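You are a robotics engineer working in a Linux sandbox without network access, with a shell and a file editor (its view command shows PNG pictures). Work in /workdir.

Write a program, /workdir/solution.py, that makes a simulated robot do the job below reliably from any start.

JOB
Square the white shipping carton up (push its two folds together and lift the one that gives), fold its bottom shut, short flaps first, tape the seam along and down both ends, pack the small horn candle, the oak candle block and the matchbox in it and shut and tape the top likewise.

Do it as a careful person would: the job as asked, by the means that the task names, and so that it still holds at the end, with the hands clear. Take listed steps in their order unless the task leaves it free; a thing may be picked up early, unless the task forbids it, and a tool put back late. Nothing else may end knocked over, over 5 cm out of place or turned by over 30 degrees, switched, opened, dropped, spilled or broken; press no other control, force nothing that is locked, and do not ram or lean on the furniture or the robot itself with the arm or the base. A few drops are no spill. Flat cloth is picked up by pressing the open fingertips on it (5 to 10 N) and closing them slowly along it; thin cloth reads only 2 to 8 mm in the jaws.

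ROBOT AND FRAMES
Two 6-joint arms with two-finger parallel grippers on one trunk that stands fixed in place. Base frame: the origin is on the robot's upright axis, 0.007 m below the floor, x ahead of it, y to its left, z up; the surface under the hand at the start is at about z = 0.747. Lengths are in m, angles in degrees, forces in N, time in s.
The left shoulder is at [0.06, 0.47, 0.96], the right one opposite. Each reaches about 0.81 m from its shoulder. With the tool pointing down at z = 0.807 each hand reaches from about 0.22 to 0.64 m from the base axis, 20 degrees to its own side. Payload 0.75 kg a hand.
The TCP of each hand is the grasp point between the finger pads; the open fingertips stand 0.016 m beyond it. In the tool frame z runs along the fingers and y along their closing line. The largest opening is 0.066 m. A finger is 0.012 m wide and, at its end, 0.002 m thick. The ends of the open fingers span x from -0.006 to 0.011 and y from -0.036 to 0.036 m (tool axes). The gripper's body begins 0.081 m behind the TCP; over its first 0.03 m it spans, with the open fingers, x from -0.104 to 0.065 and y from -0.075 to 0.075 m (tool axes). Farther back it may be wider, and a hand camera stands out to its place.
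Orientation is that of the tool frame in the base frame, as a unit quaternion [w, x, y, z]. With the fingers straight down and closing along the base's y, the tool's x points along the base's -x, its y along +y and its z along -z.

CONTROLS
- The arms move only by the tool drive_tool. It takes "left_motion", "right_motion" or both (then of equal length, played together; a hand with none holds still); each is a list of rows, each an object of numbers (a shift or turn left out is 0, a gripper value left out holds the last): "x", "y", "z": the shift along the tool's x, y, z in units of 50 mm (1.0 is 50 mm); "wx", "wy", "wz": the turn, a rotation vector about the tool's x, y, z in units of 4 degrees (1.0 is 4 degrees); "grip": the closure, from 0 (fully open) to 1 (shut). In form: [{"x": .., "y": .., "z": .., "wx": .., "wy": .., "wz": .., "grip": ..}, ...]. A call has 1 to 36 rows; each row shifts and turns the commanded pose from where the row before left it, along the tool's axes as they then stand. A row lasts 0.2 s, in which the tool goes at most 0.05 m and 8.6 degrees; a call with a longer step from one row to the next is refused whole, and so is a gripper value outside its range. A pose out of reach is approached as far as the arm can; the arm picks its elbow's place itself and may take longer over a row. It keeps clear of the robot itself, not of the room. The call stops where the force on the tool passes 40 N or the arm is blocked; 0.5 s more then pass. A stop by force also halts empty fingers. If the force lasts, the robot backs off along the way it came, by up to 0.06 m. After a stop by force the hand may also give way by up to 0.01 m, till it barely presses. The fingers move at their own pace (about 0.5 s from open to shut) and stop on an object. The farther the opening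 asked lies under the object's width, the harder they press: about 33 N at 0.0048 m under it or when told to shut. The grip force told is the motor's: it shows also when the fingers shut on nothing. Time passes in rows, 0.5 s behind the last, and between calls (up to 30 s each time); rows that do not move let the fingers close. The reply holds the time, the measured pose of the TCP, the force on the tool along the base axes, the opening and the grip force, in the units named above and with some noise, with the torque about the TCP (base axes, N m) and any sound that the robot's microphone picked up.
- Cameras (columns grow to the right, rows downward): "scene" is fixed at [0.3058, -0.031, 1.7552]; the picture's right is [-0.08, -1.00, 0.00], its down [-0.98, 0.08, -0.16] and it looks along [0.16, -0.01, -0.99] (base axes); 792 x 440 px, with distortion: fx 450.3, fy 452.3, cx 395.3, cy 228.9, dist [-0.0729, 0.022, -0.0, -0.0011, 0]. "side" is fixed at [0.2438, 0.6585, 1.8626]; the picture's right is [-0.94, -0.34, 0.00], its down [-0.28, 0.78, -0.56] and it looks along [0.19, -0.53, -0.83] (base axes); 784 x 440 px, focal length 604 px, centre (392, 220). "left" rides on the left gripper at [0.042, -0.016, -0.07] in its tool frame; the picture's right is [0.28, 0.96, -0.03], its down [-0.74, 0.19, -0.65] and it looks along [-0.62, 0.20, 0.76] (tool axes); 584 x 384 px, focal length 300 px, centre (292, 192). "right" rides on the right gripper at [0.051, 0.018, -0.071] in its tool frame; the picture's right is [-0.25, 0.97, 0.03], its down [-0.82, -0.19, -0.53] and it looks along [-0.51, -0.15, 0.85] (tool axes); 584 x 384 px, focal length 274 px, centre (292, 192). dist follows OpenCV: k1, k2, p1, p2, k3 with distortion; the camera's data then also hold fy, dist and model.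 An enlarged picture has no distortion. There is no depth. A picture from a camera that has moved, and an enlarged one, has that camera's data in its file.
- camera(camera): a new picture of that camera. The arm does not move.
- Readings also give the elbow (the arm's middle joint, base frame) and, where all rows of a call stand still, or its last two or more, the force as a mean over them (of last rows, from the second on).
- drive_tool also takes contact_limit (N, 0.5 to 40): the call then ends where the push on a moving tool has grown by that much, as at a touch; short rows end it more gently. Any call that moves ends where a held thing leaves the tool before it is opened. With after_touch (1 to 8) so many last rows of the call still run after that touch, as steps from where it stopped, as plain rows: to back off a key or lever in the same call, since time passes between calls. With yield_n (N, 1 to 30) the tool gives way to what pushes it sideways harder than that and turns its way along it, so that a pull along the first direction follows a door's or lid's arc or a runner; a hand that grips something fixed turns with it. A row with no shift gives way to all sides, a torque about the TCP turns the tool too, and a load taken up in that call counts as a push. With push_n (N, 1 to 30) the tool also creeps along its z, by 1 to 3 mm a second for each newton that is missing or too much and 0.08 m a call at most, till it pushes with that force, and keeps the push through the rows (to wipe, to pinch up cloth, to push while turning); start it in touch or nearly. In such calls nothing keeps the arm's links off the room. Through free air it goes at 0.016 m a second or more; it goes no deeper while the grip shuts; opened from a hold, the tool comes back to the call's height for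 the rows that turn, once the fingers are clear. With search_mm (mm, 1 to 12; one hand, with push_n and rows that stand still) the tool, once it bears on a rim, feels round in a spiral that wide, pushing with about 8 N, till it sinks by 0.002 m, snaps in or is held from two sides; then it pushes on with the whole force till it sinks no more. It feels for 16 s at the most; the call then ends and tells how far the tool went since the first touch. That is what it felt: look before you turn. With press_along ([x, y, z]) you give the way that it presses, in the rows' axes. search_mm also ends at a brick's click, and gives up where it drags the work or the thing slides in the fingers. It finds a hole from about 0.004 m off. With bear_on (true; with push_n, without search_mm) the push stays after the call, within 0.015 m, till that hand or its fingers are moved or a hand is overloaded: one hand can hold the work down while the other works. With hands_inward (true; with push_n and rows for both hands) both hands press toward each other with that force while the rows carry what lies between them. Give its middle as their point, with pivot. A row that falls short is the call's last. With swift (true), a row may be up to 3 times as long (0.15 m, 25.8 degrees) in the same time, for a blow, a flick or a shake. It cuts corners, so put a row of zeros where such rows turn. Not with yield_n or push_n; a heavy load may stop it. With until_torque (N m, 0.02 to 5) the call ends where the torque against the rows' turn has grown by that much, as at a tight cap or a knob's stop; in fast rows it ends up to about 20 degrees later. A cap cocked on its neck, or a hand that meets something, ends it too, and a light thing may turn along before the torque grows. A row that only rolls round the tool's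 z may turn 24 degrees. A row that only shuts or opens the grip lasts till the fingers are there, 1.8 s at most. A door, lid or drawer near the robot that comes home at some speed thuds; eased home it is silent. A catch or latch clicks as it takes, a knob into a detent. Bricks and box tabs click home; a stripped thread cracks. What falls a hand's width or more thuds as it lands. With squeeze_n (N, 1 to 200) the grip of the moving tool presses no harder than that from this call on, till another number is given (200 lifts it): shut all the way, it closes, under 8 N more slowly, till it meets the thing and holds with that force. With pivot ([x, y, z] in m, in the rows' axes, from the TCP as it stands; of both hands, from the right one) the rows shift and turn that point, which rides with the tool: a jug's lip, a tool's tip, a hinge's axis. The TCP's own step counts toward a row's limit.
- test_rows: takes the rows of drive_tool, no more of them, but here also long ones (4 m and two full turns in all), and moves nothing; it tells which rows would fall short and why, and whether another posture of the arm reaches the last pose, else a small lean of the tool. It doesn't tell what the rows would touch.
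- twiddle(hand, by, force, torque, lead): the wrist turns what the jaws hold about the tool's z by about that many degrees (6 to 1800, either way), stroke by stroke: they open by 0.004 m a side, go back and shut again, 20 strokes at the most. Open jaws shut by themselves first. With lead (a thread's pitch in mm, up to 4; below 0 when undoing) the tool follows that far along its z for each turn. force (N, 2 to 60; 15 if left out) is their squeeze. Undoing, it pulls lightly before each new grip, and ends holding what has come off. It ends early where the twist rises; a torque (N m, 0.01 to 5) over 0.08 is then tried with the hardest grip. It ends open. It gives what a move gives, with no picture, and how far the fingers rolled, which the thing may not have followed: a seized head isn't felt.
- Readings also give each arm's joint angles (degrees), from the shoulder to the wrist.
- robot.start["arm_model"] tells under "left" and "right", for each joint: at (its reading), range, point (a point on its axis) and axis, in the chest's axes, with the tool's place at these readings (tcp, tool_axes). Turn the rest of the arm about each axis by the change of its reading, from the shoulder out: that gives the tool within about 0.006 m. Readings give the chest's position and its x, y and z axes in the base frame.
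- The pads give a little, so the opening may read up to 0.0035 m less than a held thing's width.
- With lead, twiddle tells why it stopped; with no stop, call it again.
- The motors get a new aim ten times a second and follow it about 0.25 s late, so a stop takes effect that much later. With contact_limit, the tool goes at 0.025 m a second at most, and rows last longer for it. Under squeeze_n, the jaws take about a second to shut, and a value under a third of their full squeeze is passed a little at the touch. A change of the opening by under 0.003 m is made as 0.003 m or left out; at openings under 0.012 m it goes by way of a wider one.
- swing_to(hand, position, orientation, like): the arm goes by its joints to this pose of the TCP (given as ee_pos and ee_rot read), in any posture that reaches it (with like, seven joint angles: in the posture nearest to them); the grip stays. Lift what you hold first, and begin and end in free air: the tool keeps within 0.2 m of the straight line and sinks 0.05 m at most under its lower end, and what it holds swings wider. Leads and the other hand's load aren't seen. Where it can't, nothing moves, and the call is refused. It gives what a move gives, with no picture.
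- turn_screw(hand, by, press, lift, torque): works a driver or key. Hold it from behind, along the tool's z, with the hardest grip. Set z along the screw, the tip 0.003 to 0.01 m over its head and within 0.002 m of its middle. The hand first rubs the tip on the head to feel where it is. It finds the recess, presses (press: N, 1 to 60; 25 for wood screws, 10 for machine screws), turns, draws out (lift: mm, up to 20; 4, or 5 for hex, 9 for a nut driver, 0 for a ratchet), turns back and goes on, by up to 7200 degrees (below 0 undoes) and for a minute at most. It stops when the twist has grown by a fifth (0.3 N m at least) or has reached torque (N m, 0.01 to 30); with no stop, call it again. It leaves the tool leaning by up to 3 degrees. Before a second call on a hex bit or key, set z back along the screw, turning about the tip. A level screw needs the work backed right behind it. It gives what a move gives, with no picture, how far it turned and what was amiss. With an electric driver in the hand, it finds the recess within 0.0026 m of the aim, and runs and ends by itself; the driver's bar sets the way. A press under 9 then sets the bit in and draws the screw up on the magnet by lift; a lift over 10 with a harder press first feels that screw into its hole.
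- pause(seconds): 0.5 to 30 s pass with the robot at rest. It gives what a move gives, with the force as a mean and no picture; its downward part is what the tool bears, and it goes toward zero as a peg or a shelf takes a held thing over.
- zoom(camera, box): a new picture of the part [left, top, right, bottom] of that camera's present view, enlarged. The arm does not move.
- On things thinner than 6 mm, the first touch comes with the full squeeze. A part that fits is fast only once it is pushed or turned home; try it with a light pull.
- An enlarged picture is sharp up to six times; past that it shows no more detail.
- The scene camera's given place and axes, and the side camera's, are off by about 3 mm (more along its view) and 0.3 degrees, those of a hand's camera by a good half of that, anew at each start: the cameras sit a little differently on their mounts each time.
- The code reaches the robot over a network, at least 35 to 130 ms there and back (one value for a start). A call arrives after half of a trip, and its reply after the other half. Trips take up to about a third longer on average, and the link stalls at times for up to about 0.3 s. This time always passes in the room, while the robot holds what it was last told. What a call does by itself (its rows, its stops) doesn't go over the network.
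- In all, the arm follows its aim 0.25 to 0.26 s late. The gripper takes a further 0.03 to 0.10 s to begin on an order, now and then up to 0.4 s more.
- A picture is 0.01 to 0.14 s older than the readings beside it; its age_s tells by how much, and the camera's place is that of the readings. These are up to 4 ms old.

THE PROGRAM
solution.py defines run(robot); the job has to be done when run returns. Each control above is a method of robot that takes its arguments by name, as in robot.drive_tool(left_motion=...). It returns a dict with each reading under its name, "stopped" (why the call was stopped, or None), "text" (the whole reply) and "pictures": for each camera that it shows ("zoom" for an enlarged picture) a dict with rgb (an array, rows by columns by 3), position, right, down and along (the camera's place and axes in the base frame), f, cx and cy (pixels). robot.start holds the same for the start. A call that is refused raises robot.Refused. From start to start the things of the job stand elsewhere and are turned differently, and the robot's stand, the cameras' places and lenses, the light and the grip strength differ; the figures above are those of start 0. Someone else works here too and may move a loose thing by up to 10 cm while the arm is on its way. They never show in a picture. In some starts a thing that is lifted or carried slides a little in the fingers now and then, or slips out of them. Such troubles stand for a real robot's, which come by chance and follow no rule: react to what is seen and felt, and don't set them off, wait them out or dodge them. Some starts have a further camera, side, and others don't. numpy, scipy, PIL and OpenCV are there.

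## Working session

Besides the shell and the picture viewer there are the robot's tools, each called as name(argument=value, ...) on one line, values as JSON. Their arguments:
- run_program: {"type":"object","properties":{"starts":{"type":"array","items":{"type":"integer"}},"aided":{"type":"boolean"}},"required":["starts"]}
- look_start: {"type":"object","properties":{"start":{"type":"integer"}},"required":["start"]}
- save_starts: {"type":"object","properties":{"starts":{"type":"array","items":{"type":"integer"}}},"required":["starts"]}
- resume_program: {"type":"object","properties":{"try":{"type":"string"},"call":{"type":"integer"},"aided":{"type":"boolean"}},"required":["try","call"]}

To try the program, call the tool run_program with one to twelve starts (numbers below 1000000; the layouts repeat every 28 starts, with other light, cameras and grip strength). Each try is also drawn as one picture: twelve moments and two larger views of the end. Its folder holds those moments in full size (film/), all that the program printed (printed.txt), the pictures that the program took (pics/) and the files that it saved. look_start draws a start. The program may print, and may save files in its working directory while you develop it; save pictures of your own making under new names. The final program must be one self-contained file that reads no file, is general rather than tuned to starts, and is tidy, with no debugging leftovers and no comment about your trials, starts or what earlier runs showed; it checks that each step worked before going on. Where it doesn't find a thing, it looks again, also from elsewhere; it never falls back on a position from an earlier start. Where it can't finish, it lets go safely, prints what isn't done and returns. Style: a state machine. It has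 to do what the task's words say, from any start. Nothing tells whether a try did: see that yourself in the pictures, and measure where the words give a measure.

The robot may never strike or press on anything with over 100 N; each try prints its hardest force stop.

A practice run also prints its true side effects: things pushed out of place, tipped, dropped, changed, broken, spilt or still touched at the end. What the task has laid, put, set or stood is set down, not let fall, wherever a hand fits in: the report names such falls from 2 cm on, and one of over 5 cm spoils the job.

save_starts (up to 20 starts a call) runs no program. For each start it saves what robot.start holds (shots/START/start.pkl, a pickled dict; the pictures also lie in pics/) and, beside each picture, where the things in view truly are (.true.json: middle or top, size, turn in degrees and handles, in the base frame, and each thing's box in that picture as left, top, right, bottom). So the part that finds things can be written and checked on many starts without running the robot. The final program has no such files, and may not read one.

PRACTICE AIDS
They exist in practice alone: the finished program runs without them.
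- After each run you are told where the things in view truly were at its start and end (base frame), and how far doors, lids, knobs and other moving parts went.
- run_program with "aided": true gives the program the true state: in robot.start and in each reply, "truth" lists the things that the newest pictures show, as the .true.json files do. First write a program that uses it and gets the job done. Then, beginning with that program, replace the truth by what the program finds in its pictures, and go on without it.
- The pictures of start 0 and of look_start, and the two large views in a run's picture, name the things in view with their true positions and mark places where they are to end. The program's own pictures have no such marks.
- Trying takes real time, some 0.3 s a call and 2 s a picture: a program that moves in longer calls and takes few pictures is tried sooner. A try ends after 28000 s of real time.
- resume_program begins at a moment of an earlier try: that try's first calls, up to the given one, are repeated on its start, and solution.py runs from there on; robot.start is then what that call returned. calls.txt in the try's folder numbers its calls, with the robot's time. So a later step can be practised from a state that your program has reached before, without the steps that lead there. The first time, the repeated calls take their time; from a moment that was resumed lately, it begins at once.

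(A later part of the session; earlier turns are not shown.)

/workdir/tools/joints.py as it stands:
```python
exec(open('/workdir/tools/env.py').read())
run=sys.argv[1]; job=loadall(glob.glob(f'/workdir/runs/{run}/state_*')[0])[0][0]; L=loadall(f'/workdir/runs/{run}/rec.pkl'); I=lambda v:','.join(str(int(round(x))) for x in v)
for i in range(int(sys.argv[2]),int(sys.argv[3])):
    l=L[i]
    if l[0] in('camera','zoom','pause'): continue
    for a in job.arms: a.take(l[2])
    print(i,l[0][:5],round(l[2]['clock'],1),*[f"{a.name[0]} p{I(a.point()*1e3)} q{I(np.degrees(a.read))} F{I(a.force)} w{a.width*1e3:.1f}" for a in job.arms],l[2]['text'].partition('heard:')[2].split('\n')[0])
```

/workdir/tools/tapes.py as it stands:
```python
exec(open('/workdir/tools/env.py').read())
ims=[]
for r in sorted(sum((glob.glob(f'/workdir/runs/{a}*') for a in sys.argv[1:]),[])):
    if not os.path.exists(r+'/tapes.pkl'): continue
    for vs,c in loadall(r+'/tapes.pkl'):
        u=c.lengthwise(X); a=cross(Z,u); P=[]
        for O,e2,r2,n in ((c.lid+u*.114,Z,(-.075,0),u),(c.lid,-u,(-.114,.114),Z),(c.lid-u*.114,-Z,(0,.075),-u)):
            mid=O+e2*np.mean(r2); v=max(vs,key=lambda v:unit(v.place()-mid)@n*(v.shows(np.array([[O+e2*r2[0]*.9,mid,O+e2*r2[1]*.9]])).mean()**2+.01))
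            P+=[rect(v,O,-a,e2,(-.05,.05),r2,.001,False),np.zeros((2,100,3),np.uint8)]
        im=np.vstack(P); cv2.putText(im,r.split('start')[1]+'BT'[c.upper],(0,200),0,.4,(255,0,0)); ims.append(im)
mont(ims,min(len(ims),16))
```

run_program(starts=[322,323,324,325,326,327,328], aided=true)

```text
start 322: the program ran to its end; ended at 1186 s after 698 calls; force stops 0; side effects: none; picture: runs/078_start322/film.png
truly, at the start (base frame, m): white shipping carton middle [0.407, -0.069, 0.735], turned -106.0 degrees; small horn candle middle [0.333, 0.117, 0.747], turned 116.0 degrees; white shipping carton inside top [0.364, -0.057, 0.812], turned -106.0 degrees; oak candle block middle [0.453, 0.102, 0.751], turned -85.0 degrees; matchbox middle [0.573, 0.04, 0.745], turned -84.0 degrees; white shipping carton left bottom flap middle [0.335, -0.012, 0.742], turned to 0.0 degrees (shut 90.0, open 0.0); white shipping carton back bottom flap middle [0.279, -0.188, 0.744], turned to 0.0 degrees (shut 90.0, open 0.0); white shipping carton left wall middle [0.417, -0.036, 0.742], turned to 2.0 degrees (shut 90.0, open 0.0); white shipping carton front bottom flap middle [0.322, -0.044, 0.735], turned to 0.0 degrees (shut 90.0, open 0.0); white shipping carton back wall middle [0.364, -0.213, 0.744], turned to 178.0 degrees (shut 90.0, open 0.0); folded blue t-shirt middle [0.39, 0.306, 0.765], turned -89.0 degrees; folded blue t-shirt middle [0.4, 0.31, 0.743], turned -92.0 degrees; white shipping carton back top flap middle [0.45, -0.238, 0.744], turned to 0.0 degrees (shut 90.0, open 0.0); white shipping carton left top flap middle [0.498, -0.06, 0.742], turned to 0.0 degrees (shut 90.0, open 0.0); white shipping carton front top flap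 middle [0.492, -0.094, 0.735], turned to 0.0 degrees (shut 90.0, open 0.0); red tape gun middle [0.433, -0.463, 0.762], turned 49.0 degrees
truly, at the end (base frame, m): white shipping carton middle [0.454, -0.029, 0.786], turned -41.0 degrees; small horn candle middle [0.374, -0.086, 0.752], turned 51.0 degrees; white shipping carton inside top [0.404, -0.087, 0.741], turned -41.0 degrees; oak candle block middle [0.417, -0.05, 0.756], turned -127.0 degrees; matchbox middle [0.477, -0.097, 0.752], turned -39.0 degrees; red tape gun middle [0.435, -0.465, 0.762], turned 47.0 degrees; folded blue t-shirt middle [0.39, 0.306, 0.765], turned -89.0 degrees; folded blue t-shirt middle [0.4, 0.31, 0.743], turned -92.0 degrees; white shipping carton right top flap middle [0.461, -0.138, 0.832], turned to 90.5 degrees (shut 90.0, open 0.0); white shipping carton back top flap middle [0.384, -0.12, 0.836], turned to 90.3 degrees (shut 90.0, open 0.0); white shipping carton right wall middle [0.491, -0.162, 0.786], turned to 87.4 degrees (shut 90.0, open 0.0); white shipping carton back wall middle [0.359, -0.149, 0.786], turned to 92.6 degrees (shut 90.0, open 0.0); blue t-shirt middle [0.667, 0.294, 0.766], its own corners (two of the hem, then the upper outer ends) [[0.746, 0.298, 0.735], [0.674, 0.29, 0.735], [0.618, 0.393, 0.735], [0.721, 0.217, 0.735]], the middle of its top edge [0.583, 0.317, 0.738], 20% lying open; white shipping carton front top flap middle [0.429, -0.058, 0.836], turned to 90.3 degrees (shut 90.0, open 0.0); white shipping carton back bottom flap middle [0.384, -0.12, 0.735], turned to 90.0 degrees (shut 90.0, open 0.0); white shipping carton left top flap middle [0.351, -0.04, 0.833], turned to 90.2 degrees (shut 90.0, open 0.0)
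truly, parts that move: white shipping carton left bottom flap turns from 90 (shut) to 0 (open) degrees: 0 at the start, 0 to 148.6 on the way, 89.7 at the end; white shipping carton back bottom flap turns from 90 (shut) to 0 (open) degrees: 0 at the start, -7.5 to 90.3 on the way, 90 at the end; white shipping carton left wall turns from 90 (shut) to 0 (open) degrees: 2 at the start, 2 to 135 on the way, 87.4 at the end; white shipping carton front bottom flap turns from 90 (shut) to 0 (open) degrees: 0 at the start, -0.9 to 90.3 on the way, 90 at the end; white shipping carton back wall turns from 90 (shut) to 0 (open) degrees: 178 at the start, 45 to 178 on the way, 92.6 at the end; white shipping carton back top flap turns from 90 (shut) to 0 (open) degrees: 0 at the start, -41.4 to 90.3 on the way, 90.3 at the end; white shipping carton left top flap turns from 90 (shut) to 0 (open) degrees: 0 at the start, -43.1 to 144 on the way, 90.2 at the end; white shipping carton front top flap turns from 90 (shut) to 0 (open) degrees: 0 at the start, -41.4 to 90.3 on the way, 90.3 at the end
The carton is packed, shut and taped.

start 323: the program ran to its end; ended at 1253 s after 756 calls; force stops 0; side effects: none; picture: runs/078_start323/film.png
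truly, at the start (base frame, m): white shipping carton middle [0.377, -0.145, 0.737], turned -72.0 degrees; small horn candle middle [0.292, 0.064, 0.749], turned 108.0 degrees; white shipping carton inside top [0.335, -0.158, 0.814], turned -72.0 degrees; oak candle block middle [0.48, 0.049, 0.754], turned 35.0 degrees; matchbox middle [0.583, -0.096, 0.747], turned 109.0 degrees; white shipping carton back wall middle [0.423, -0.288, 0.746], turned to 178.0 degrees (shut 90.0, open 0.0); white shipping carton back bottom flap middle [0.338, -0.315, 0.746], turned to 0.0 degrees (shut 90.0, open 0.0); white shipping carton back top flap middle [0.508, -0.261, 0.746], turned to 0.0 degrees (shut 90.0, open 0.0); red tape gun middle [0.486, -0.542, 0.765], turned 44.0 degrees; folded blue t-shirt middle [0.376, 0.254, 0.767], turned -90.0 degrees; folded blue t-shirt middle [0.386, 0.258, 0.746], turned -92.0 degrees; white shipping carton left wall middle [0.367, -0.111, 0.744], turned to 2.0 degrees (shut 90.0, open 0.0); white shipping carton left top flap middle [0.448, -0.086, 0.744], turned to 0.0 degrees (shut 90.0, open 0.0); white shipping carton front bottom flap middle [0.293, -0.172, 0.737], turned to 0.0 degrees (shut 90.0, open 0.0); white shipping carton left bottom flap middle [0.286, -0.137, 0.744], turned to 0.0 degrees (shut 90.0, open 0.0); white shipping carton front top flap middle [0.462, -0.118, 0.737], turned to 0.0 degrees (shut 90.0, open 0.0)
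truly, at the end (base frame, m): white shipping carton middle [0.455, -0.026, 0.788], turned -40.0 degrees; small horn candle middle [0.373, -0.084, 0.755], turned 48.0 degrees; white shipping carton inside top [0.405, -0.085, 0.743], turned -40.0 degrees; oak candle block middle [0.418, -0.054, 0.76], turned -39.0 degrees; matchbox middle [0.475, -0.095, 0.754], turned -41.0 degrees; folded blue t-shirt middle [0.376, 0.254, 0.767], turned -90.0 degrees; red tape gun middle [0.49, -0.542, 0.765], turned 40.0 degrees; folded blue t-shirt middle [0.386, 0.258, 0.746], turned -92.0 degrees; white shipping carton right top flap middle [0.463, -0.136, 0.835], turned to 90.1 degrees (shut 90.0, open 0.0); white shipping carton back top flap middle [0.385, -0.119, 0.838], turned to 90.3 degrees (shut 90.0, open 0.0); white shipping carton back wall middle [0.361, -0.148, 0.788], turned to 92.6 degrees (shut 90.0, open 0.0); white shipping carton right wall middle [0.493, -0.159, 0.788], turned to 87.4 degrees (shut 90.0, open 0.0); blue t-shirt middle [0.653, 0.24, 0.768], its own corners (two of the hem, then the upper outer ends) [[0.732, 0.243, 0.737], [0.66, 0.236, 0.737], [0.606, 0.339, 0.737], [0.706, 0.162, 0.737]], the middle of its top edge [0.57, 0.264, 0.741], 20% lying open; white shipping carton front top flap middle [0.43, -0.056, 0.838], turned to 90.3 degrees (shut 90.0, open 0.0); white shipping carton back bottom flap middle [0.385, -0.119, 0.737], turned to 90.0 degrees (shut 90.0, open 0.0); white shipping carton left top flap middle [0.352, -0.038, 0.835], turned to 90.3 degrees (shut 90.0, open 0.0)
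truly, parts that move: white shipping carton back wall turns from 90 (shut) to 0 (open) degrees: 178 at the start, 45 to 178 on the way, 92.6 at the end; white shipping carton back bottom flap turns from 90 (shut) to 0 (open) degrees: 0 at the start, -7.5 to 90.3 on the way, 90 at the end; white shipping carton back top flap turns from 90 (shut) to 0 (open) degrees: 0 at the start, -48.9 to 90.3 on the way, 90.3 at the end; white shipping carton left wall turns from 90 (shut) to 0 (open) degrees: 2 at the start, 2 to 135 on the way, 87.4 at the end; white shipping carton left top flap turns from 90 (shut) to 0 (open) degrees: 0 at the start, -42.7 to 148.6 on the way, 90.3 at the end; white shipping carton front bottom flap turns from 90 (shut) to 0 (open) degrees: 0 at the start, -1 to 90.3 on the way, 90 at the end; white shipping carton left bottom flap turns from 90 (shut) to 0 (open) degrees: 0 at the start, -0.5 to 148.8 on the way, 89.7 at the end; white shipping carton front top flap turns from 90 (shut) to 0 (open) degrees: 0 at the start, -37.2 to 90.3 on the way, 90.3 at the end
The carton is packed, shut and taped.

start 324: the program ran to its end; ended at 1292 s after 779 calls; force stops 0; side effects: none; picture: runs/078_start324/film.png
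truly, at the start (base frame, m): white shipping carton middle [0.413, -0.042, 0.749], turned -86.0 degrees; small horn candle middle [0.347, 0.204, 0.761], turned 101.0 degrees; white shipping carton inside top [0.369, -0.044, 0.826], turned -86.0 degrees; oak candle block middle [0.468, 0.191, 0.767], turned 91.0 degrees; matchbox middle [0.601, 0.223, 0.758], turned -92.0 degrees; white shipping carton left bottom flap middle [0.326, -0.012, 0.756], turned to 0.0 degrees (shut 90.0, open 0.0); white shipping carton front bottom flap middle [0.325, -0.047, 0.749], turned to 0.0 degrees (shut 90.0, open 0.0); white shipping carton left wall middle [0.411, -0.007, 0.756], turned to 2.0 degrees (shut 90.0, open 0.0); white shipping carton back bottom flap middle [0.334, -0.197, 0.759], turned to 0.0 degrees (shut 90.0, open 0.0); white shipping carton back wall middle [0.423, -0.191, 0.759], turned to 178.0 degrees (shut 90.0, open 0.0); white shipping carton left top flap middle [0.496, -0.001, 0.756], turned to 0.0 degrees (shut 90.0, open 0.0); white shipping carton front top flap middle [0.502, -0.036, 0.749], turned to 0.0 degrees (shut 90.0, open 0.0); white shipping carton back top flap middle [0.512, -0.185, 0.759], turned to 0.0 degrees (shut 90.0, open 0.0); folded blue t-shirt middle [0.407, 0.388, 0.779], turned -87.0 degrees; folded blue t-shirt middle [0.417, 0.392, 0.758], turned -90.0 degrees; red tape gun middle [0.469, -0.413, 0.777], turned 24.0 degrees
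truly, at the end (base frame, m): white shipping carton middle [0.448, -0.025, 0.8], turned -40.0 degrees; small horn candle middle [0.371, -0.084, 0.766], turned 45.0 degrees; oak candle block middle [0.409, -0.05, 0.773], turned 46.0 degrees; matchbox middle [0.467, -0.093, 0.765], turned -40.0 degrees; folded blue t-shirt middle [0.407, 0.388, 0.779], turned -87.0 degrees; folded blue t-shirt middle [0.417, 0.392, 0.758], turned -90.0 degrees; red tape gun middle [0.473, -0.417, 0.777], turned 19.0 degrees; white shipping carton right top flap middle [0.457, -0.134, 0.847], turned to 90.1 degrees (shut 90.0, open 0.0); white shipping carton back top flap middle [0.379, -0.118, 0.851], turned to 90.2 degrees (shut 90.0, open 0.0); white shipping carton right wall middle [0.487, -0.158, 0.8], turned to 87.4 degrees (shut 90.0, open 0.0); white shipping carton back wall middle [0.354, -0.147, 0.8], turned to 92.6 degrees (shut 90.0, open 0.0); blue t-shirt middle [0.684, 0.384, 0.779], its own corners (two of the hem, then the upper outer ends) [[0.763, 0.391, 0.749], [0.691, 0.381, 0.749], [0.632, 0.482, 0.749], [0.74, 0.309, 0.749]], the middle of its top edge [0.6, 0.405, 0.753], 20% lying open; white shipping carton front top flap middle [0.424, -0.054, 0.851], turned to 90.3 degrees (shut 90.0, open 0.0); white shipping carton back bottom flap middle [0.379, -0.118, 0.749], turned to 90.0 degrees (shut 90.0, open 0.0); white shipping carton left top flap middle [0.346, -0.037, 0.847], turned to 90.4 degrees (shut 90.0, open 0.0); white shipping carton front bottom flap middle [0.424, -0.054, 0.749], turned to 90.0 degrees (shut 90.0, open 0.0)
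truly, parts that move: white shipping carton left bottom flap turns from 90 (shut) to 0 (open) degrees: 0 at the start, -6.5 to 148.5 on the way, 89.7 at the end; white shipping carton front bottom flap turns from 90 (shut) to 0 (open) degrees: 0 at the start, -5.3 to 90.3 on the way, 90 at the end; white shipping carton left wall turns from 90 (shut) to 0 (open) degrees: 2 at the start, 2 to 135 on the way, 87.4 at the end; white shipping carton back bottom flap turns from 90 (shut) to 0 (open) degrees: 0 at the start, -7.1 to 90.3 on the way, 90 at the end; white shipping carton back wall turns from 90 (shut) to 0 (open) degrees: 178 at the start, 45 to 178 on the way, 92.6 at the end; white shipping carton left top flap turns from 90 (shut) to 0 (open) degrees: 0 at the start, -43.7 to 148 on the way, 90.4 at the end; white shipping carton front top flap turns from 90 (shut) to 0 (open) degrees: 0 at the start, -42.2 to 90.4 on the way, 90.3 at the end; white shipping carton back top flap turns from 90 (shut) to 0 (open) degrees: 0 at the start, -42 to 90.4 on the way, 90.2 at the end
The carton is packed, shut and taped.

start 325: the program ran to its end; ended at 1242 s after 736 calls; force stops 0; side effects: none; picture: runs/078_start325/film.png
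truly, at the start (base frame, m): small horn candle middle [0.458, 0.003, 0.753], turned 132.0 degrees; white shipping carton inside top [0.399, -0.222, 0.818], turned 7.0 degrees; oak candle block middle [0.392, 0.144, 0.757], turned -20.0 degrees; matchbox middle [0.588, 0.098, 0.751], turned 36.0 degrees; white shipping carton left wall middle [0.358, -0.182, 0.748], turned to 2.0 degrees (shut 90.0, open 0.0); white shipping carton left bottom flap middle [0.369, -0.267, 0.748], turned to 0.0 degrees (shut 90.0, open 0.0); white shipping carton front bottom flap middle [0.404, -0.266, 0.741], turned to -0.0 degrees (shut 90.0, open 0.0); white shipping carton left top flap middle [0.348, -0.098, 0.748], turned to 0.0 degrees (shut 90.0, open 0.0); white shipping carton front top flap middle [0.382, -0.09, 0.741], turned to -0.0 degrees (shut 90.0, open 0.0); folded blue t-shirt middle [0.452, 0.292, 0.771], turned -92.0 degrees; white shipping carton back top flap middle [0.531, -0.072, 0.75], turned to 0.0 degrees (shut 90.0, open 0.0); white shipping carton back wall middle [0.542, -0.16, 0.75], turned to 178.0 degrees (shut 90.0, open 0.0); white shipping carton back bottom flap middle [0.553, -0.248, 0.75], turned to 0.0 degrees (shut 90.0, open 0.0); folded blue t-shirt middle [0.462, 0.295, 0.749], turned -95.0 degrees; red tape gun middle [0.465, -0.411, 0.768], turned -7.0 degrees; white shipping carton right top flap middle [0.566, -0.071, 0.744], turned to -0.0 degrees (shut 90.0, open 0.0)
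truly, at the end (base frame, m): white shipping carton middle [0.455, -0.027, 0.792], turned -40.0 degrees; small horn candle middle [0.374, -0.083, 0.758], turned 48.0 degrees; white shipping carton inside top [0.405, -0.085, 0.747], turned -40.0 degrees; oak candle block middle [0.42, -0.053, 0.762], turned -40.0 degrees; matchbox middle [0.477, -0.092, 0.758], turned -39.0 degrees; red tape gun middle [0.467, -0.42, 0.768], turned -15.0 degrees; folded blue t-shirt middle [0.452, 0.292, 0.771], turned -92.0 degrees; folded blue t-shirt middle [0.462, 0.295, 0.749], turned -95.0 degrees; white shipping carton right top flap middle [0.463, -0.136, 0.838], turned to 90.2 degrees (shut 90.0, open 0.0); white shipping carton back top flap middle [0.385, -0.119, 0.842], turned to 90.3 degrees (shut 90.0, open 0.0); white shipping carton back wall middle [0.36, -0.148, 0.792], turned to 92.6 degrees (shut 90.0, open 0.0); white shipping carton right wall middle [0.493, -0.16, 0.792], turned to 87.4 degrees (shut 90.0, open 0.0); white shipping carton front top flap middle [0.43, -0.056, 0.842], turned to 90.3 degrees (shut 90.0, open 0.0); white shipping carton back bottom flap middle [0.385, -0.119, 0.741], turned to 90.0 degrees (shut 90.0, open 0.0); white shipping carton left top flap middle [0.352, -0.039, 0.838], turned to 90.3 degrees (shut 90.0, open 0.0); blue t-shirt middle [0.728, 0.264, 0.771], its own corners (two of the hem, then the upper outer ends) [[0.807, 0.264, 0.741], [0.734, 0.26, 0.741], [0.685, 0.366, 0.74], [0.777, 0.184, 0.74]], the middle of its top edge [0.646, 0.292, 0.744], 20% lying open
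truly, parts that move: white shipping carton left wall turns from 90 (shut) to 0 (open) degrees: 2 at the start, 2 to 135 on the way, 87.4 at the end; white shipping carton left bottom flap turns from 90 (shut) to 0 (open) degrees: 0 at the start, -1.4 to 148.4 on the way, 89.7 at the end; white shipping carton front bottom flap turns from 90 (shut) to 0 (open) degrees: -0 at the start, -1.1 to 90.3 on the way, 90 at the end; white shipping carton left top flap turns from 90 (shut) to 0 (open) degrees: 0 at the start, -43.7 to 148.5 on the way, 90.3 at the end; white shipping carton front top flap turns from 90 (shut) to 0 (open) degrees: -0 at the start, -41.7 to 90.4 on the way, 90.3 at the end; white shipping carton back top flap turns from 90 (shut) to 0 (open) degrees: 0 at the start, -42.4 to 90.3 on the way, 90.3 at the end; white shipping carton back wall turns from 90 (shut) to 0 (open) degrees: 178 at the start, 45 to 178 on the way, 92.6 at the end; white shipping carton back bottom flap turns from 90 (shut) to 0 (open) degrees: 0 at the start, -7.6 to 90.3 on the way, 90 at the end
The carton is packed, shut and taped.

start 326: the program ran to its end; ended at 1197 s after 719 calls; force stops 0; side effects: none; picture: runs/078_start326/film.png
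truly, at the start (base frame, m): white shipping carton middle [0.438, -0.033, 0.736], turned -93.0 degrees; small horn candle middle [0.381, 0.151, 0.747], turned 123.0 degrees; white shipping carton inside top [0.393, -0.031, 0.813], turned -93.0 degrees; oak candle block middle [0.538, 0.172, 0.752], turned 32.0 degrees; matchbox middle [0.648, 0.156, 0.745], turned 55.0 degrees; white shipping carton front bottom flap middle [0.349, -0.029, 0.736], turned to 0.0 degrees (shut 90.0, open 0.0); white shipping carton back bottom flap middle [0.341, -0.178, 0.745], turned to 0.0 degrees (shut 90.0, open 0.0); white shipping carton left bottom flap middle [0.355, 0.006, 0.743], turned to 0.0 degrees (shut 90.0, open 0.0); white shipping carton left wall middle [0.44, 0.002, 0.743], turned to 2.0 degrees (shut 90.0, open 0.0); white shipping carton back wall middle [0.43, -0.183, 0.745], turned to 178.0 degrees (shut 90.0, open 0.0); folded blue t-shirt middle [0.434, 0.355, 0.766], turned -86.0 degrees; folded blue t-shirt middle [0.444, 0.36, 0.744], turned -89.0 degrees; white shipping carton left top flap middle [0.524, -0.003, 0.743], turned to 0.0 degrees (shut 90.0, open 0.0); white shipping carton front top flap middle [0.526, -0.038, 0.736], turned to 0.0 degrees (shut 90.0, open 0.0); white shipping carton back top flap middle [0.518, -0.188, 0.745], turned to 0.0 degrees (shut 90.0, open 0.0)
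truly, at the end (base frame, m): white shipping carton middle [0.447, -0.025, 0.787], turned -40.0 degrees; small horn candle middle [0.365, -0.089, 0.758], turned 52.0 degrees; white shipping carton inside top [0.397, -0.084, 0.742], turned -40.0 degrees; oak candle block middle [0.41, -0.048, 0.757], turned -36.0 degrees; matchbox middle [0.473, -0.094, 0.752], turned -39.0 degrees; folded blue t-shirt middle [0.434, 0.355, 0.766], turned -86.0 degrees; red tape gun middle [0.469, -0.398, 0.763], turned 51.0 degrees; folded blue t-shirt middle [0.444, 0.36, 0.744], turned -89.0 degrees; white shipping carton right top flap middle [0.455, -0.135, 0.833], turned to 90.2 degrees (shut 90.0, open 0.0); white shipping carton back top flap middle [0.377, -0.117, 0.837], turned to 90.3 degrees (shut 90.0, open 0.0); white shipping carton back wall middle [0.352, -0.147, 0.787], turned to 92.6 degrees (shut 90.0, open 0.0); white shipping carton right wall middle [0.485, -0.159, 0.787], turned to 87.4 degrees (shut 90.0, open 0.0); white shipping carton front top flap middle [0.422, -0.054, 0.837], turned to 90.3 degrees (shut 90.0, open 0.0); blue t-shirt middle [0.711, 0.358, 0.766], its own corners (two of the hem, then the upper outer ends) [[0.79, 0.366, 0.736], [0.718, 0.354, 0.736], [0.658, 0.454, 0.735], [0.769, 0.283, 0.735]], the middle of its top edge [0.626, 0.376, 0.739], 20% lying open; white shipping carton back bottom flap middle [0.377, -0.117, 0.736], turned to 90.0 degrees (shut 90.0, open 0.0); white shipping carton left top flap middle [0.345, -0.037, 0.833], turned to 90.3 degrees (shut 90.0, open 0.0)
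truly, parts that move: white shipping carton front bottom flap turns from 90 (shut) to 0 (open) degrees: 0 at the start, 0 to 90.3 on the way, 90 at the end; white shipping carton back bottom flap turns from 90 (shut) to 0 (open) degrees: 0 at the start, -7.4 to 90.3 on the way, 90 at the end; white shipping carton left bottom flap turns from 90 (shut) to 0 (open) degrees: 0 at the start, -0.2 to 148.5 on the way, 89.7 at the end; white shipping carton left wall turns from 90 (shut) to 0 (open) degrees: 2 at the start, 2 to 135 on the way, 87.4 at the end; white shipping carton back wall turns from 90 (shut) to 0 (open) degrees: 178 at the start, 45 to 178 on the way, 92.6 at the end; white shipping carton left top flap turns from 90 (shut) to 0 (open) degrees: 0 at the start, -43.1 to 148.4 on the way, 90.3 at the end; white shipping carton front top flap turns from 90 (shut) to 0 (open) degrees: 0 at the start, -41.7 to 90.3 on the way, 90.3 at the end; white shipping carton back top flap turns from 90 (shut) to 0 (open) degrees: 0 at the start, -41.1 to 90.3 on the way, 90.3 at the end
The carton is packed, shut and taped.

start 327: the program ran to its end; ended at 1199 s after 711 calls; force stops 0; side effects: none; picture: runs/078_start327/film.png
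truly, at the start (base frame, m): white shipping carton middle [0.473, -0.065, 0.738], turned -78.0 degrees; small horn candle middle [0.449, 0.12, 0.751], turned 92.0 degrees; white shipping carton inside top [0.43, -0.075, 0.815], turned -78.0 degrees; oak candle block middle [0.573, 0.132, 0.754], turned -87.0 degrees; matchbox middle [0.661, 0.12, 0.748], turned 54.0 degrees; white shipping carton front bottom flap middle [0.386, -0.084, 0.738], turned to 0.0 degrees (shut 90.0, open 0.0); white shipping carton left bottom flap middle [0.383, -0.049, 0.745], turned to 0.0 degrees (shut 90.0, open 0.0); white shipping carton back bottom flap middle [0.418, -0.231, 0.747], turned to 0.0 degrees (shut 90.0, open 0.0); white shipping carton left wall middle [0.466, -0.031, 0.745], turned to 2.0 degrees (shut 90.0, open 0.0); white shipping carton back wall middle [0.505, -0.212, 0.747], turned to 178.0 degrees (shut 90.0, open 0.0); folded blue t-shirt middle [0.509, 0.308, 0.768], turned -95.0 degrees; folded blue t-shirt middle [0.519, 0.311, 0.746], turned -97.0 degrees; white shipping carton left top flap middle [0.549, -0.013, 0.745], turned to 0.0 degrees (shut 90.0, open 0.0); white shipping carton front top flap middle [0.56, -0.046, 0.738], turned to 0.0 degrees (shut 90.0, open 0.0); white shipping carton back top flap middle [0.592, -0.193, 0.747], turned to 0.0 degrees (shut 90.0, open 0.0); white shipping carton right top flap middle [0.596, -0.228, 0.741], turned to -0.0 degrees (shut 90.0, open 0.0)
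truly, at the end (base frame, m): white shipping carton middle [0.456, -0.027, 0.789], turned -41.0 degrees; small horn candle middle [0.374, -0.084, 0.756], turned 48.0 degrees; white shipping carton inside top [0.406, -0.086, 0.744], turned -41.0 degrees; oak candle block middle [0.42, -0.049, 0.759], turned -127.0 degrees; matchbox middle [0.477, -0.095, 0.755], turned -40.0 degrees; folded blue t-shirt middle [0.509, 0.308, 0.768], turned -94.0 degrees; red tape gun middle [0.511, -0.495, 0.765], turned 13.0 degrees; folded blue t-shirt middle [0.52, 0.311, 0.746], turned -97.0 degrees; white shipping carton right top flap middle [0.464, -0.137, 0.835], turned to 90.4 degrees (shut 90.0, open 0.0); white shipping carton back top flap middle [0.386, -0.119, 0.839], turned to 90.3 degrees (shut 90.0, open 0.0); white shipping carton back wall middle [0.361, -0.148, 0.789], turned to 92.6 degrees (shut 90.0, open 0.0); white shipping carton right wall middle [0.494, -0.16, 0.789], turned to 87.4 degrees (shut 90.0, open 0.0); white shipping carton front top flap middle [0.431, -0.056, 0.839], turned to 90.3 degrees (shut 90.0, open 0.0); white shipping carton back bottom flap middle [0.386, -0.119, 0.738], turned to 90.0 degrees (shut 90.0, open 0.0); white shipping carton left top flap middle [0.354, -0.039, 0.835], turned to 90.4 degrees (shut 90.0, open 0.0); white shipping carton front bottom flap middle [0.431, -0.056, 0.738], turned to 90.0 degrees (shut 90.0, open 0.0)
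truly, parts that move: white shipping carton front bottom flap turns from 90 (shut) to 0 (open) degrees: 0 at the start, -0.4 to 90.3 on the way, 90 at the end; white shipping carton left bottom flap turns from 90 (shut) to 0 (open) degrees: 0 at the start, -0.5 to 148.3 on the way, 89.7 at the end; white shipping carton back bottom flap turns from 90 (shut) to 0 (open) degrees: 0 at the start, -7.2 to 90.3 on the way, 90 at the end; white shipping carton left wall turns from 90 (shut) to 0 (open) degrees: 2 at the start, 2 to 135 on the way, 87.4 at the end; white shipping carton back wall turns from 90 (shut) to 0 (open) degrees: 178 at the start, 45 to 178 on the way, 92.6 at the end; white shipping carton left top flap turns from 90 (shut) to 0 (open) degrees: 0 at the start, -43.1 to 147.4 on the way, 90.4 at the end; white shipping carton front top flap turns from 90 (shut) to 0 (open) degrees: 0 at the start, -41.6 to 90.4 on the way, 90.3 at the end; white shipping carton back top flap turns from 90 (shut) to 0 (open) degrees: 0 at the start, -41.8 to 90.3 on the way, 90.3 at the end
The carton is packed, shut and taped.

start 328: the program ran to its end; ended at 1445 s after 953 calls; force stops 1, the hardest at 40 N; side effects: none; picture: runs/078_start328/film.png
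truly, at the start (base frame, m): white shipping carton middle [0.408, -0.061, 0.732], turned -98.0 degrees; small horn candle middle [0.331, 0.153, 0.745], turned 111.0 degrees; white shipping carton inside top [0.364, -0.055, 0.809], turned -98.0 degrees; oak candle block middle [0.475, 0.133, 0.749], turned -149.0 degrees; matchbox middle [0.614, 0.172, 0.741], turned -145.0 degrees; white shipping carton front bottom flap middle [0.32, -0.048, 0.732], turned to 0.0 degrees (shut 90.0, open 0.0); white shipping carton left bottom flap middle [0.329, -0.014, 0.739], turned to 0.0 degrees (shut 90.0, open 0.0); white shipping carton back bottom flap middle [0.299, -0.197, 0.741], turned to 0.0 degrees (shut 90.0, open 0.0); white shipping carton left wall middle [0.413, -0.026, 0.739], turned to 2.0 degrees (shut 90.0, open 0.0); white shipping carton back wall middle [0.387, -0.21, 0.741], turned to 178.0 degrees (shut 90.0, open 0.0); white shipping carton left top flap middle [0.497, -0.039, 0.739], turned to 0.0 degrees (shut 90.0, open 0.0); white shipping carton front top flap middle [0.496, -0.074, 0.732], turned to 0.0 degrees (shut 90.0, open 0.0); folded blue t-shirt middle [0.403, 0.336, 0.761], turned -94.0 degrees; white shipping carton back top flap middle [0.475, -0.222, 0.741], turned to 0.0 degrees (shut 90.0, open 0.0); folded blue t-shirt middle [0.413, 0.34, 0.74], turned -96.0 degrees; red tape gun middle [0.37, -0.43, 0.759], turned -37.0 degrees
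truly, at the end (base frame, m): white shipping carton middle [0.45, -0.032, 0.783], turned -41.0 degrees; small horn candle middle [0.369, -0.086, 0.75], turned 44.0 degrees; white shipping carton inside top [0.4, -0.091, 0.738], turned -41.0 degrees; oak candle block middle [0.413, -0.059, 0.755], turned 142.0 degrees; matchbox middle [0.473, -0.107, 0.749], turned 140.0 degrees; red tape gun middle [0.377, -0.44, 0.759], turned -42.0 degrees; folded blue t-shirt middle [0.403, 0.336, 0.761], turned -94.0 degrees; folded blue t-shirt middle [0.413, 0.34, 0.74], turned -96.0 degrees; white shipping carton right top flap middle [0.458, -0.142, 0.829], turned to 90.1 degrees (shut 90.0, open 0.0); white shipping carton back top flap middle [0.38, -0.124, 0.833], turned to 90.2 degrees (shut 90.0, open 0.0); white shipping carton right wall middle [0.488, -0.165, 0.783], turned to 87.4 degrees (shut 90.0, open 0.0); white shipping carton back wall middle [0.355, -0.153, 0.783], turned to 92.6 degrees (shut 90.0, open 0.0); white shipping carton front top flap middle [0.425, -0.061, 0.833], turned to 90.3 degrees (shut 90.0, open 0.0); blue t-shirt middle [0.678, 0.303, 0.762], its own corners (two of the hem, then the upper outer ends) [[0.757, 0.301, 0.732], [0.684, 0.298, 0.732], [0.637, 0.405, 0.731], [0.726, 0.222, 0.731]], the middle of its top edge [0.596, 0.332, 0.735], 20% lying open; white shipping carton back bottom flap middle [0.38, -0.124, 0.732], turned to 90.0 degrees (shut 90.0, open 0.0); white shipping carton left top flap middle [0.348, -0.044, 0.829], turned to 90.4 degrees (shut 90.0, open 0.0)
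truly, parts that move: white shipping carton front bottom flap turns from 90 (shut) to 0 (open) degrees: 0 at the start, 0 to 90.3 on the way, 90 at the end; white shipping carton left bottom flap turns from 90 (shut) to 0 (open) degrees: 0 at the start, -0.8 to 148 on the way, 89.7 at the end; white shipping carton back bottom flap turns from 90 (shut) to 0 (open) degrees: 0 at the start, -7.2 to 90.3 on the way, 90 at the end; white shipping carton left wall turns from 90 (shut) to 0 (open) degrees: 2 at the start, 2 to 135 on the way, 87.4 at the end; white shipping carton back wall turns from 90 (shut) to 0 (open) degrees: 178 at the start, 45 to 178 on the way, 92.6 at the end; white shipping carton left top flap turns from 90 (shut) to 0 (open) degrees: 0 at the start, -43.2 to 148 on the way, 90.4 at the end; white shipping carton front top flap turns from 90 (shut) to 0 (open) degrees: 0 at the start, -40.5 to 90.3 on the way, 90.3 at the end; white shipping carton back top flap turns from 90 (shut) to 0 (open) degrees: 0 at the start, -41.7 to 90.3 on the way, 90.2 at the end
The carton is packed, shut and taped.
```

```bash
cd /workdir; grep -E "TROUBLE|POOR|unseen|NOT TAPED|leant|STOPPED|REFUSED|tight|felt|thud" runs/078*/log.txt | cut -c14-200; python3 tools/tapes.py 078; python3 tools/tapelog.py $(ls runs | grep ^078) | cut -c10-200
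```

```text
t324/log.txt:334 t582  NOT TAPED
t325/log.txt:486 t836   unseen Horn
t328/log.txt:411 t672   tight -1 [(0, 2), 0, 12]
t328/log.txt:426 t691 TROUBLE a pose was out of reach ['move', 'play', 'play']
t328/log.txt:442 t708   POOR recover 0.68 d[0 0 1] r[0 0 0] c-0 f[ 0  0 26  0]
t328/log.txt:442 t708   tight -1 [(0, 2), 0, 0]
t328/log.txt:STOPPED 452 722.1 stopped in row 5 (right hand): the force on the tool passed its limit at 40 N (the readings are from after the stop); the commande
t328/log.txt:454 t724 TROUBLE stopped in row 5 (right hand): the force on the tool passed its limit at 40 N (the readings are from after the stop); the commanded pose is now the me ['desc
t328/log.txt:466 t738   tight -1 [(0, 2), 0.06, 24]
t328/log.txt:574 t894   unseen Block
t328/log.txt:STOPPED 723 1138.3 stopped in row 7 (right hand): the held thing left the tool; the commanded pose is now the measured one
t328/log.txt:725 t1140 TROUBLE stopped in row 7 (right hand): the held thing left the tool; the commanded pose is now the measured one ['take_gun', 'pick', 'move', 'play', 'play']
t328/log.txt:  REFUSED swing_to it found no way there; nothing moved [47.0, -7.0, 0.0, 122.0, 105.0, -8.0, 62.0]
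t328/log.txt:847 t1298  NOT TAPED
t328/log.txt:  REFUSED swing_to it found no way there; nothing moved [46.0, -6.0, 0.0, 122.0, 106.0, -7.0, 60.0]
322 287 31 6:138,-10/48°rr 12:34,22/-0°rrr 27:-113,19/-20°rrrr 35:-140,-8/-74°rr 37:-117,111/-45°S
322 625 31 45:140,-9/48°rr 53:38,25/-0°rrr 70:-110,26/-20°rrrr 74:-142,-8/-74°rSrSr 76:-119,113/-45°S
323 313 33 31:139,-7/48°rr 37:38,24/-1°rrr 56:-108,24/-20°rrrr 62:-139,-6/-74°rr 64:-117,113/-45°S
323 676 33 97:139,-9/48°rr 5:40,25/-0°rrr 24:-109,25/-20°rrrr 32:-138,-6/-74°rSrSr 34:-120,112/-45°S
324 263 33 81:140,-8/48°r 87:34,21/-0°r 6:-113,22/-14°Srrrr 12:-143,-5/-74°rr 14:-119,111/-45°S
324 351 33 71:140,-7/48°r 79:38,26/-0°rrr 98:-110,24/-20°rrrr 6:-139,-7/-74°Srr 8:-119,106/-45°S
324 705 33 23:142,-5/49°r 29:41,24/-0°rrr 48:-108,26/-20°rrrr 56:-136,-7/-74°rrSrSrw23.1 58:-118,110/-45°Sw23.1
325 312 33 29:140,-6/48°r 33:36,24/0°rrr 48:-109,20/-20°rrrr 52:-138,-8/-74°rr 54:-117,108/-45°S
325 663 33 80:138,-9/48°rr 88:37,26/-0°rrr 5:-110,22/-20°rrrr 13:-143,-9/-74°rSrSr 15:-122,110/-45°S
326 307 31 23:140,-9/48°rr 27:38,23/-0°rrr 42:-110,22/-20°rrrr 46:-141,-6/-74°rr 48:-118,111/-45°S
326 648 31 64:141,-7/48°rr 72:36,24/-0°rrr 87:-109,26/-20°rrrr 95:-141,-7/-74°rSrSrw23.2 97:-119,112/-45°Sw22.9
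327 294 28 10:140,-8/48°r 18:38,24/-0°rrr 35:-111,19/-20°rrrr 43:-139,-7/-74°rr 45:-118,110/-45°S
327 641 28 56:140,-6/48°rr 64:38,24/-0°rrr 83:-110,23/-20°rrrr 87:-139,-5/-74°rrr 89:-119,112/-45°S
328 299 23 17:140,-8/48°r 23:38,25/-1°rr 42:-111,19/-20°rrr 50:-136,-6/-74°rr 52:-118,112/-45°S
328 767 23 85:142,-9/48°r 93:36,25/-0°rr 18:-113,24/-14°rrr 26:-145,-8/-74°Srw24.4 28:-119,112/-45°Sw24.4
328 868 23 89:141,-9/48°rSrSr 97:34,25/-0°rrr 20:-113,25/-14°rrrr 28:-141,-7/-74°rw24.8 30:-119,113/-45°Sw24.1
```

```bash
cd /workdir && grep -v "^  ! [0-9]* heard" runs/078_start328/log.txt | sed -n '/turn_over/,/^5[0-9][0-9] /p' | cut -c1-260; python3 tools/joints.py 078_start328 417 453 | cut -c1-150; grep probe runs/078_start328/log.txt | cut -c1-100
```

```text
371 t603 turn_over
411 t672  see [411 -40 786] y-21 th87 [90 90 90 90  4  0 -1 -1] 0.76/141 d[-1  0  0] r[0 0 0] c0 f[1 0 0 1]
411 t672 flare
411 t672   tight -1 [(0, 2), 0, 12]
  ! 424 right hand out of reach, approached as far as the arm can: row 6 (row 6: the arm can't take that pose from this posture; short by 0.005 m and 2.0 degrees)
426 t691 TROUBLE a pose was out of reach ['move', 'play', 'play']
426 t691 recover
442 t708   POOR recover 0.68 d[0 0 1] r[0 0 0] c-0 f[ 0  0 26  0]
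442 t708  see [401 -59 786] y-22 th87 [ 90  90  90  90 -17   0 -16  -1] 0.68/144 d[0 0 1] r[0 0 0] c-0 f[ 0  0 26  0]
442 t708 flare
442 t708   tight -1 [(0, 2), 0, 0]
STOPPED 452 722.1 stopped in row 5 (right hand): the force on the tool passed its limit at 40 N (the readings are from after the stop); the commande
454 t724 TROUBLE stopped in row 5 (right hand): the force on the tool passed its limit at 40 N (the readings are from after the stop); the commanded pose is now the me ['descend', 'move', 'play', 'play']
454 t724 recover
466 t738  see [401 -61 786] y-23 th87 [ 90  90  90  90 -17   0  -8  -1] 0.78/173 d[0 0 0] r[0 0 0] c-0 f[0 0 0 0]
466 t738 flare
466 t738   tight -1 [(0, 2), 0.06, 24]
492 t775  see [401 -60 786] y-21 th87 [ 90  90  90  90 -21   0 -21  -1] 0.79/169 d[0 0 0] r[0 0 0] c-0 f[0 0 0 0]
492 t775 flare
516 t811  see [385 -43 786] y-90 th87 [ 90  90  90  90 -21   0 -22  -1] 0.78/149 d[ 0 -1  0] r[0 0 0] c0 f[0 0 0 1]
419 drive 683.6 l p432,30,926 q47,35,63,7,66,27 F1,-1,4 w50.0 r p380,-116,925 q52,15,95,-12,53,77 F1,2,4 w49.6 
420 drive 684.5 l p432,33,923 q47,35,63,7,65,27 F10,-10,0 w50.0 r p381,-118,924 q52,15,95,-11,53,76 F-2,-1,2 w49.6 
421 drive 685.3 l p431,32,925 q47,35,63,7,65,27 F12,-14,0 w50.0 r p381,-118,924 q52,15,95,-11,53,76 F-3,-2,1 w49.6 
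422 drive 686.8 l p434,24,873 q48,39,66,7,58,26 F1,-1,3 w50.0 r p392,-115,874 q51,21,97,-12,46,77 F1,1,4 w49.6 
423 drive 688.0 l p441,32,871 q47,39,66,6,58,26 F8,-5,7 w3.3 r p393,-119,873 q50,21,97,-12,47,77 F0,0,5 w3.3 
424 drive 689.8 l p440,49,866 q35,34,85,50,46,-12 F0,-2,4 w3.3 r p381,-132,868 q45,11,124,27,6,40 F5,8,-1 w3.3 
425 swing 690.5 l p440,49,866 q35,34,85,51,46,-12 F5,-3,3 w3.3 r p381,-132,868 q45,11,124,28,6,39 F6,8,0 w3.3 
426 swing 691.3 l p440,50,866 q35,34,85,50,46,-12 F4,-4,4 w3.3 r p381,-133,867 q45,11,124,27,6,40 F-1,-2,4 w3.0 
427 swing 692.4 l p440,50,866 q35,34,85,50,46,-12 F9,-6,5 w3.3 r p381,-133,867 q45,11,124,27,6,40 F-1,-2,4 w3.0 
428 swing 693.1 l p440,50,865 q35,34,85,50,46,-12 F9,-6,4 w3.3 r p381,-133,867 q45,11,124,27,6,40 F-1,0,6 w3.0 
429 drive 694.3 l p441,51,865 q35,34,86,51,46,-13 F-6,4,0 w3.0 r p382,-132,867 q45,11,124,30,6,36 F-1,0,0 w3.0 
430 swing 695.1 l p441,51,865 q35,34,86,51,46,-13 F6,-4,4 w3.0 r p382,-133,867 q45,11,124,30,6,36 F0,0,0 w3.0 
431 swing 695.9 l p441,51,865 q35,34,86,51,46,-13 F4,-3,2 w3.0 r p382,-134,867 q45,11,124,30,7,37 F-4,-4,2 w3.0 
432 drive 697.5 l p440,50,865 q35,34,86,51,46,-13 F-1,0,0 w19.2 r p382,-134,866 q45,11,124,28,7,38 F-4,-4,3 w3.0 
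433 drive 699.2 l p440,81,922 q32,26,88,47,52,-8 F11,-7,-3 w18.9 r p383,-134,866 q45,11,124,31,7,36 F-1,0,2 w2.6 
434 drive 700.4 l p440,82,923 q32,26,88,47,52,-8 F11,-7,-2 w18.9 r p382,-134,865 q45,11,124,30,7,36 F-3,-2,0 w18.9 
435 drive 702.2 l p440,81,923 q32,26,88,47,52,-8 F10,-8,-2 w18.9 r p364,-155,926 q44,-1,126,13,16,53 F6,6,-2 w18.5 
436 drive 704.4 l p313,79,1014 q57,11,84,1,70,2 F1,0,-4 w65.9 r p364,-155,926 q44,-1,126,13,16,53 F7,7,-3 w18.5 
437 drive 707.4 l p313,80,1014 q57,11,84,1,70,2 F1,-1,-6 w65.9 r p268,-142,991 q60,-3,106,-4,61,8 F0,0,-5 w65.9 
443 drive 713.6 l p440,45,952 q44,46,37,12,92,23 F-16,15,-5 w50.0 r p268,-143,991 q60,-3,106,-5,61,8 F0,0,-6 w65.9 
444 drive 716.6 l p440,45,951 q44,46,37,12,92,23 F-16,15,-6 w50.0 r p376,-130,953 q45,14,90,3,63,64 F-8,-7,-2 w50.0 
450 drive 719.5 l p436,36,922 q44,47,42,12,86,23 F1,-1,4 w50.0 r p380,-126,926 q45,16,92,3,59,64 F2,0,4 w50.0 
451 drive 720.3 l p436,36,922 q44,47,42,12,86,23 F3,-1,5 w50.0 r p378,-127,924 q46,16,93,3,59,64 F3,3,3 w50.0 
452 drive 722.1 l p430,27,872 q45,49,48,12,79,22 F-9,8,-3 w50.0 r p387,-105,920 q46,17,94,5,51,63 F-3,-4,1 w50.0 
827 t1264   probe w 0.0244 [[3, -8, 8], [4, 10, -5]] d[0 0 0] r[0 0 0] c0 f[0 0 0 0]
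829 t1268   probe w 0.0244 [[3, -8, 7], [4, 9, -4]] d[0 0 0] r[0 0 0] c0 f[0 0 0 0]
831 t1270   probe w 0.0244 [[4, -8, 7], [4, 9, -4]] d[ 0 -1  0] r[0 0 0] c0 f[0 0 0 0]
884 t1346   probe w 0.0218 [[5, -2, -3], [7, -2, -3]] d[ 2 -3 -1] r[0 0 0] c0 f[0 0 0 0]
929 t1403   probe w 0.0248 [[6, -8, 11], [8, 10, -10]] d[ 2 -4 -1] r[0 0 0] c0 f[0 0 0 0]
931 t1406   probe w 0.0241 [[8, -7, 8], [9, 8, -7]] d[ 2 -4 -1] r[0 0 0] c0 f[0 0 0 0]
933 t1409   probe w 0.0241 [[8, -6, 7], [9, 8, -7]] d[ 2 -4 -1] r[0 0 0] c0 f[0 0 0 0]
```

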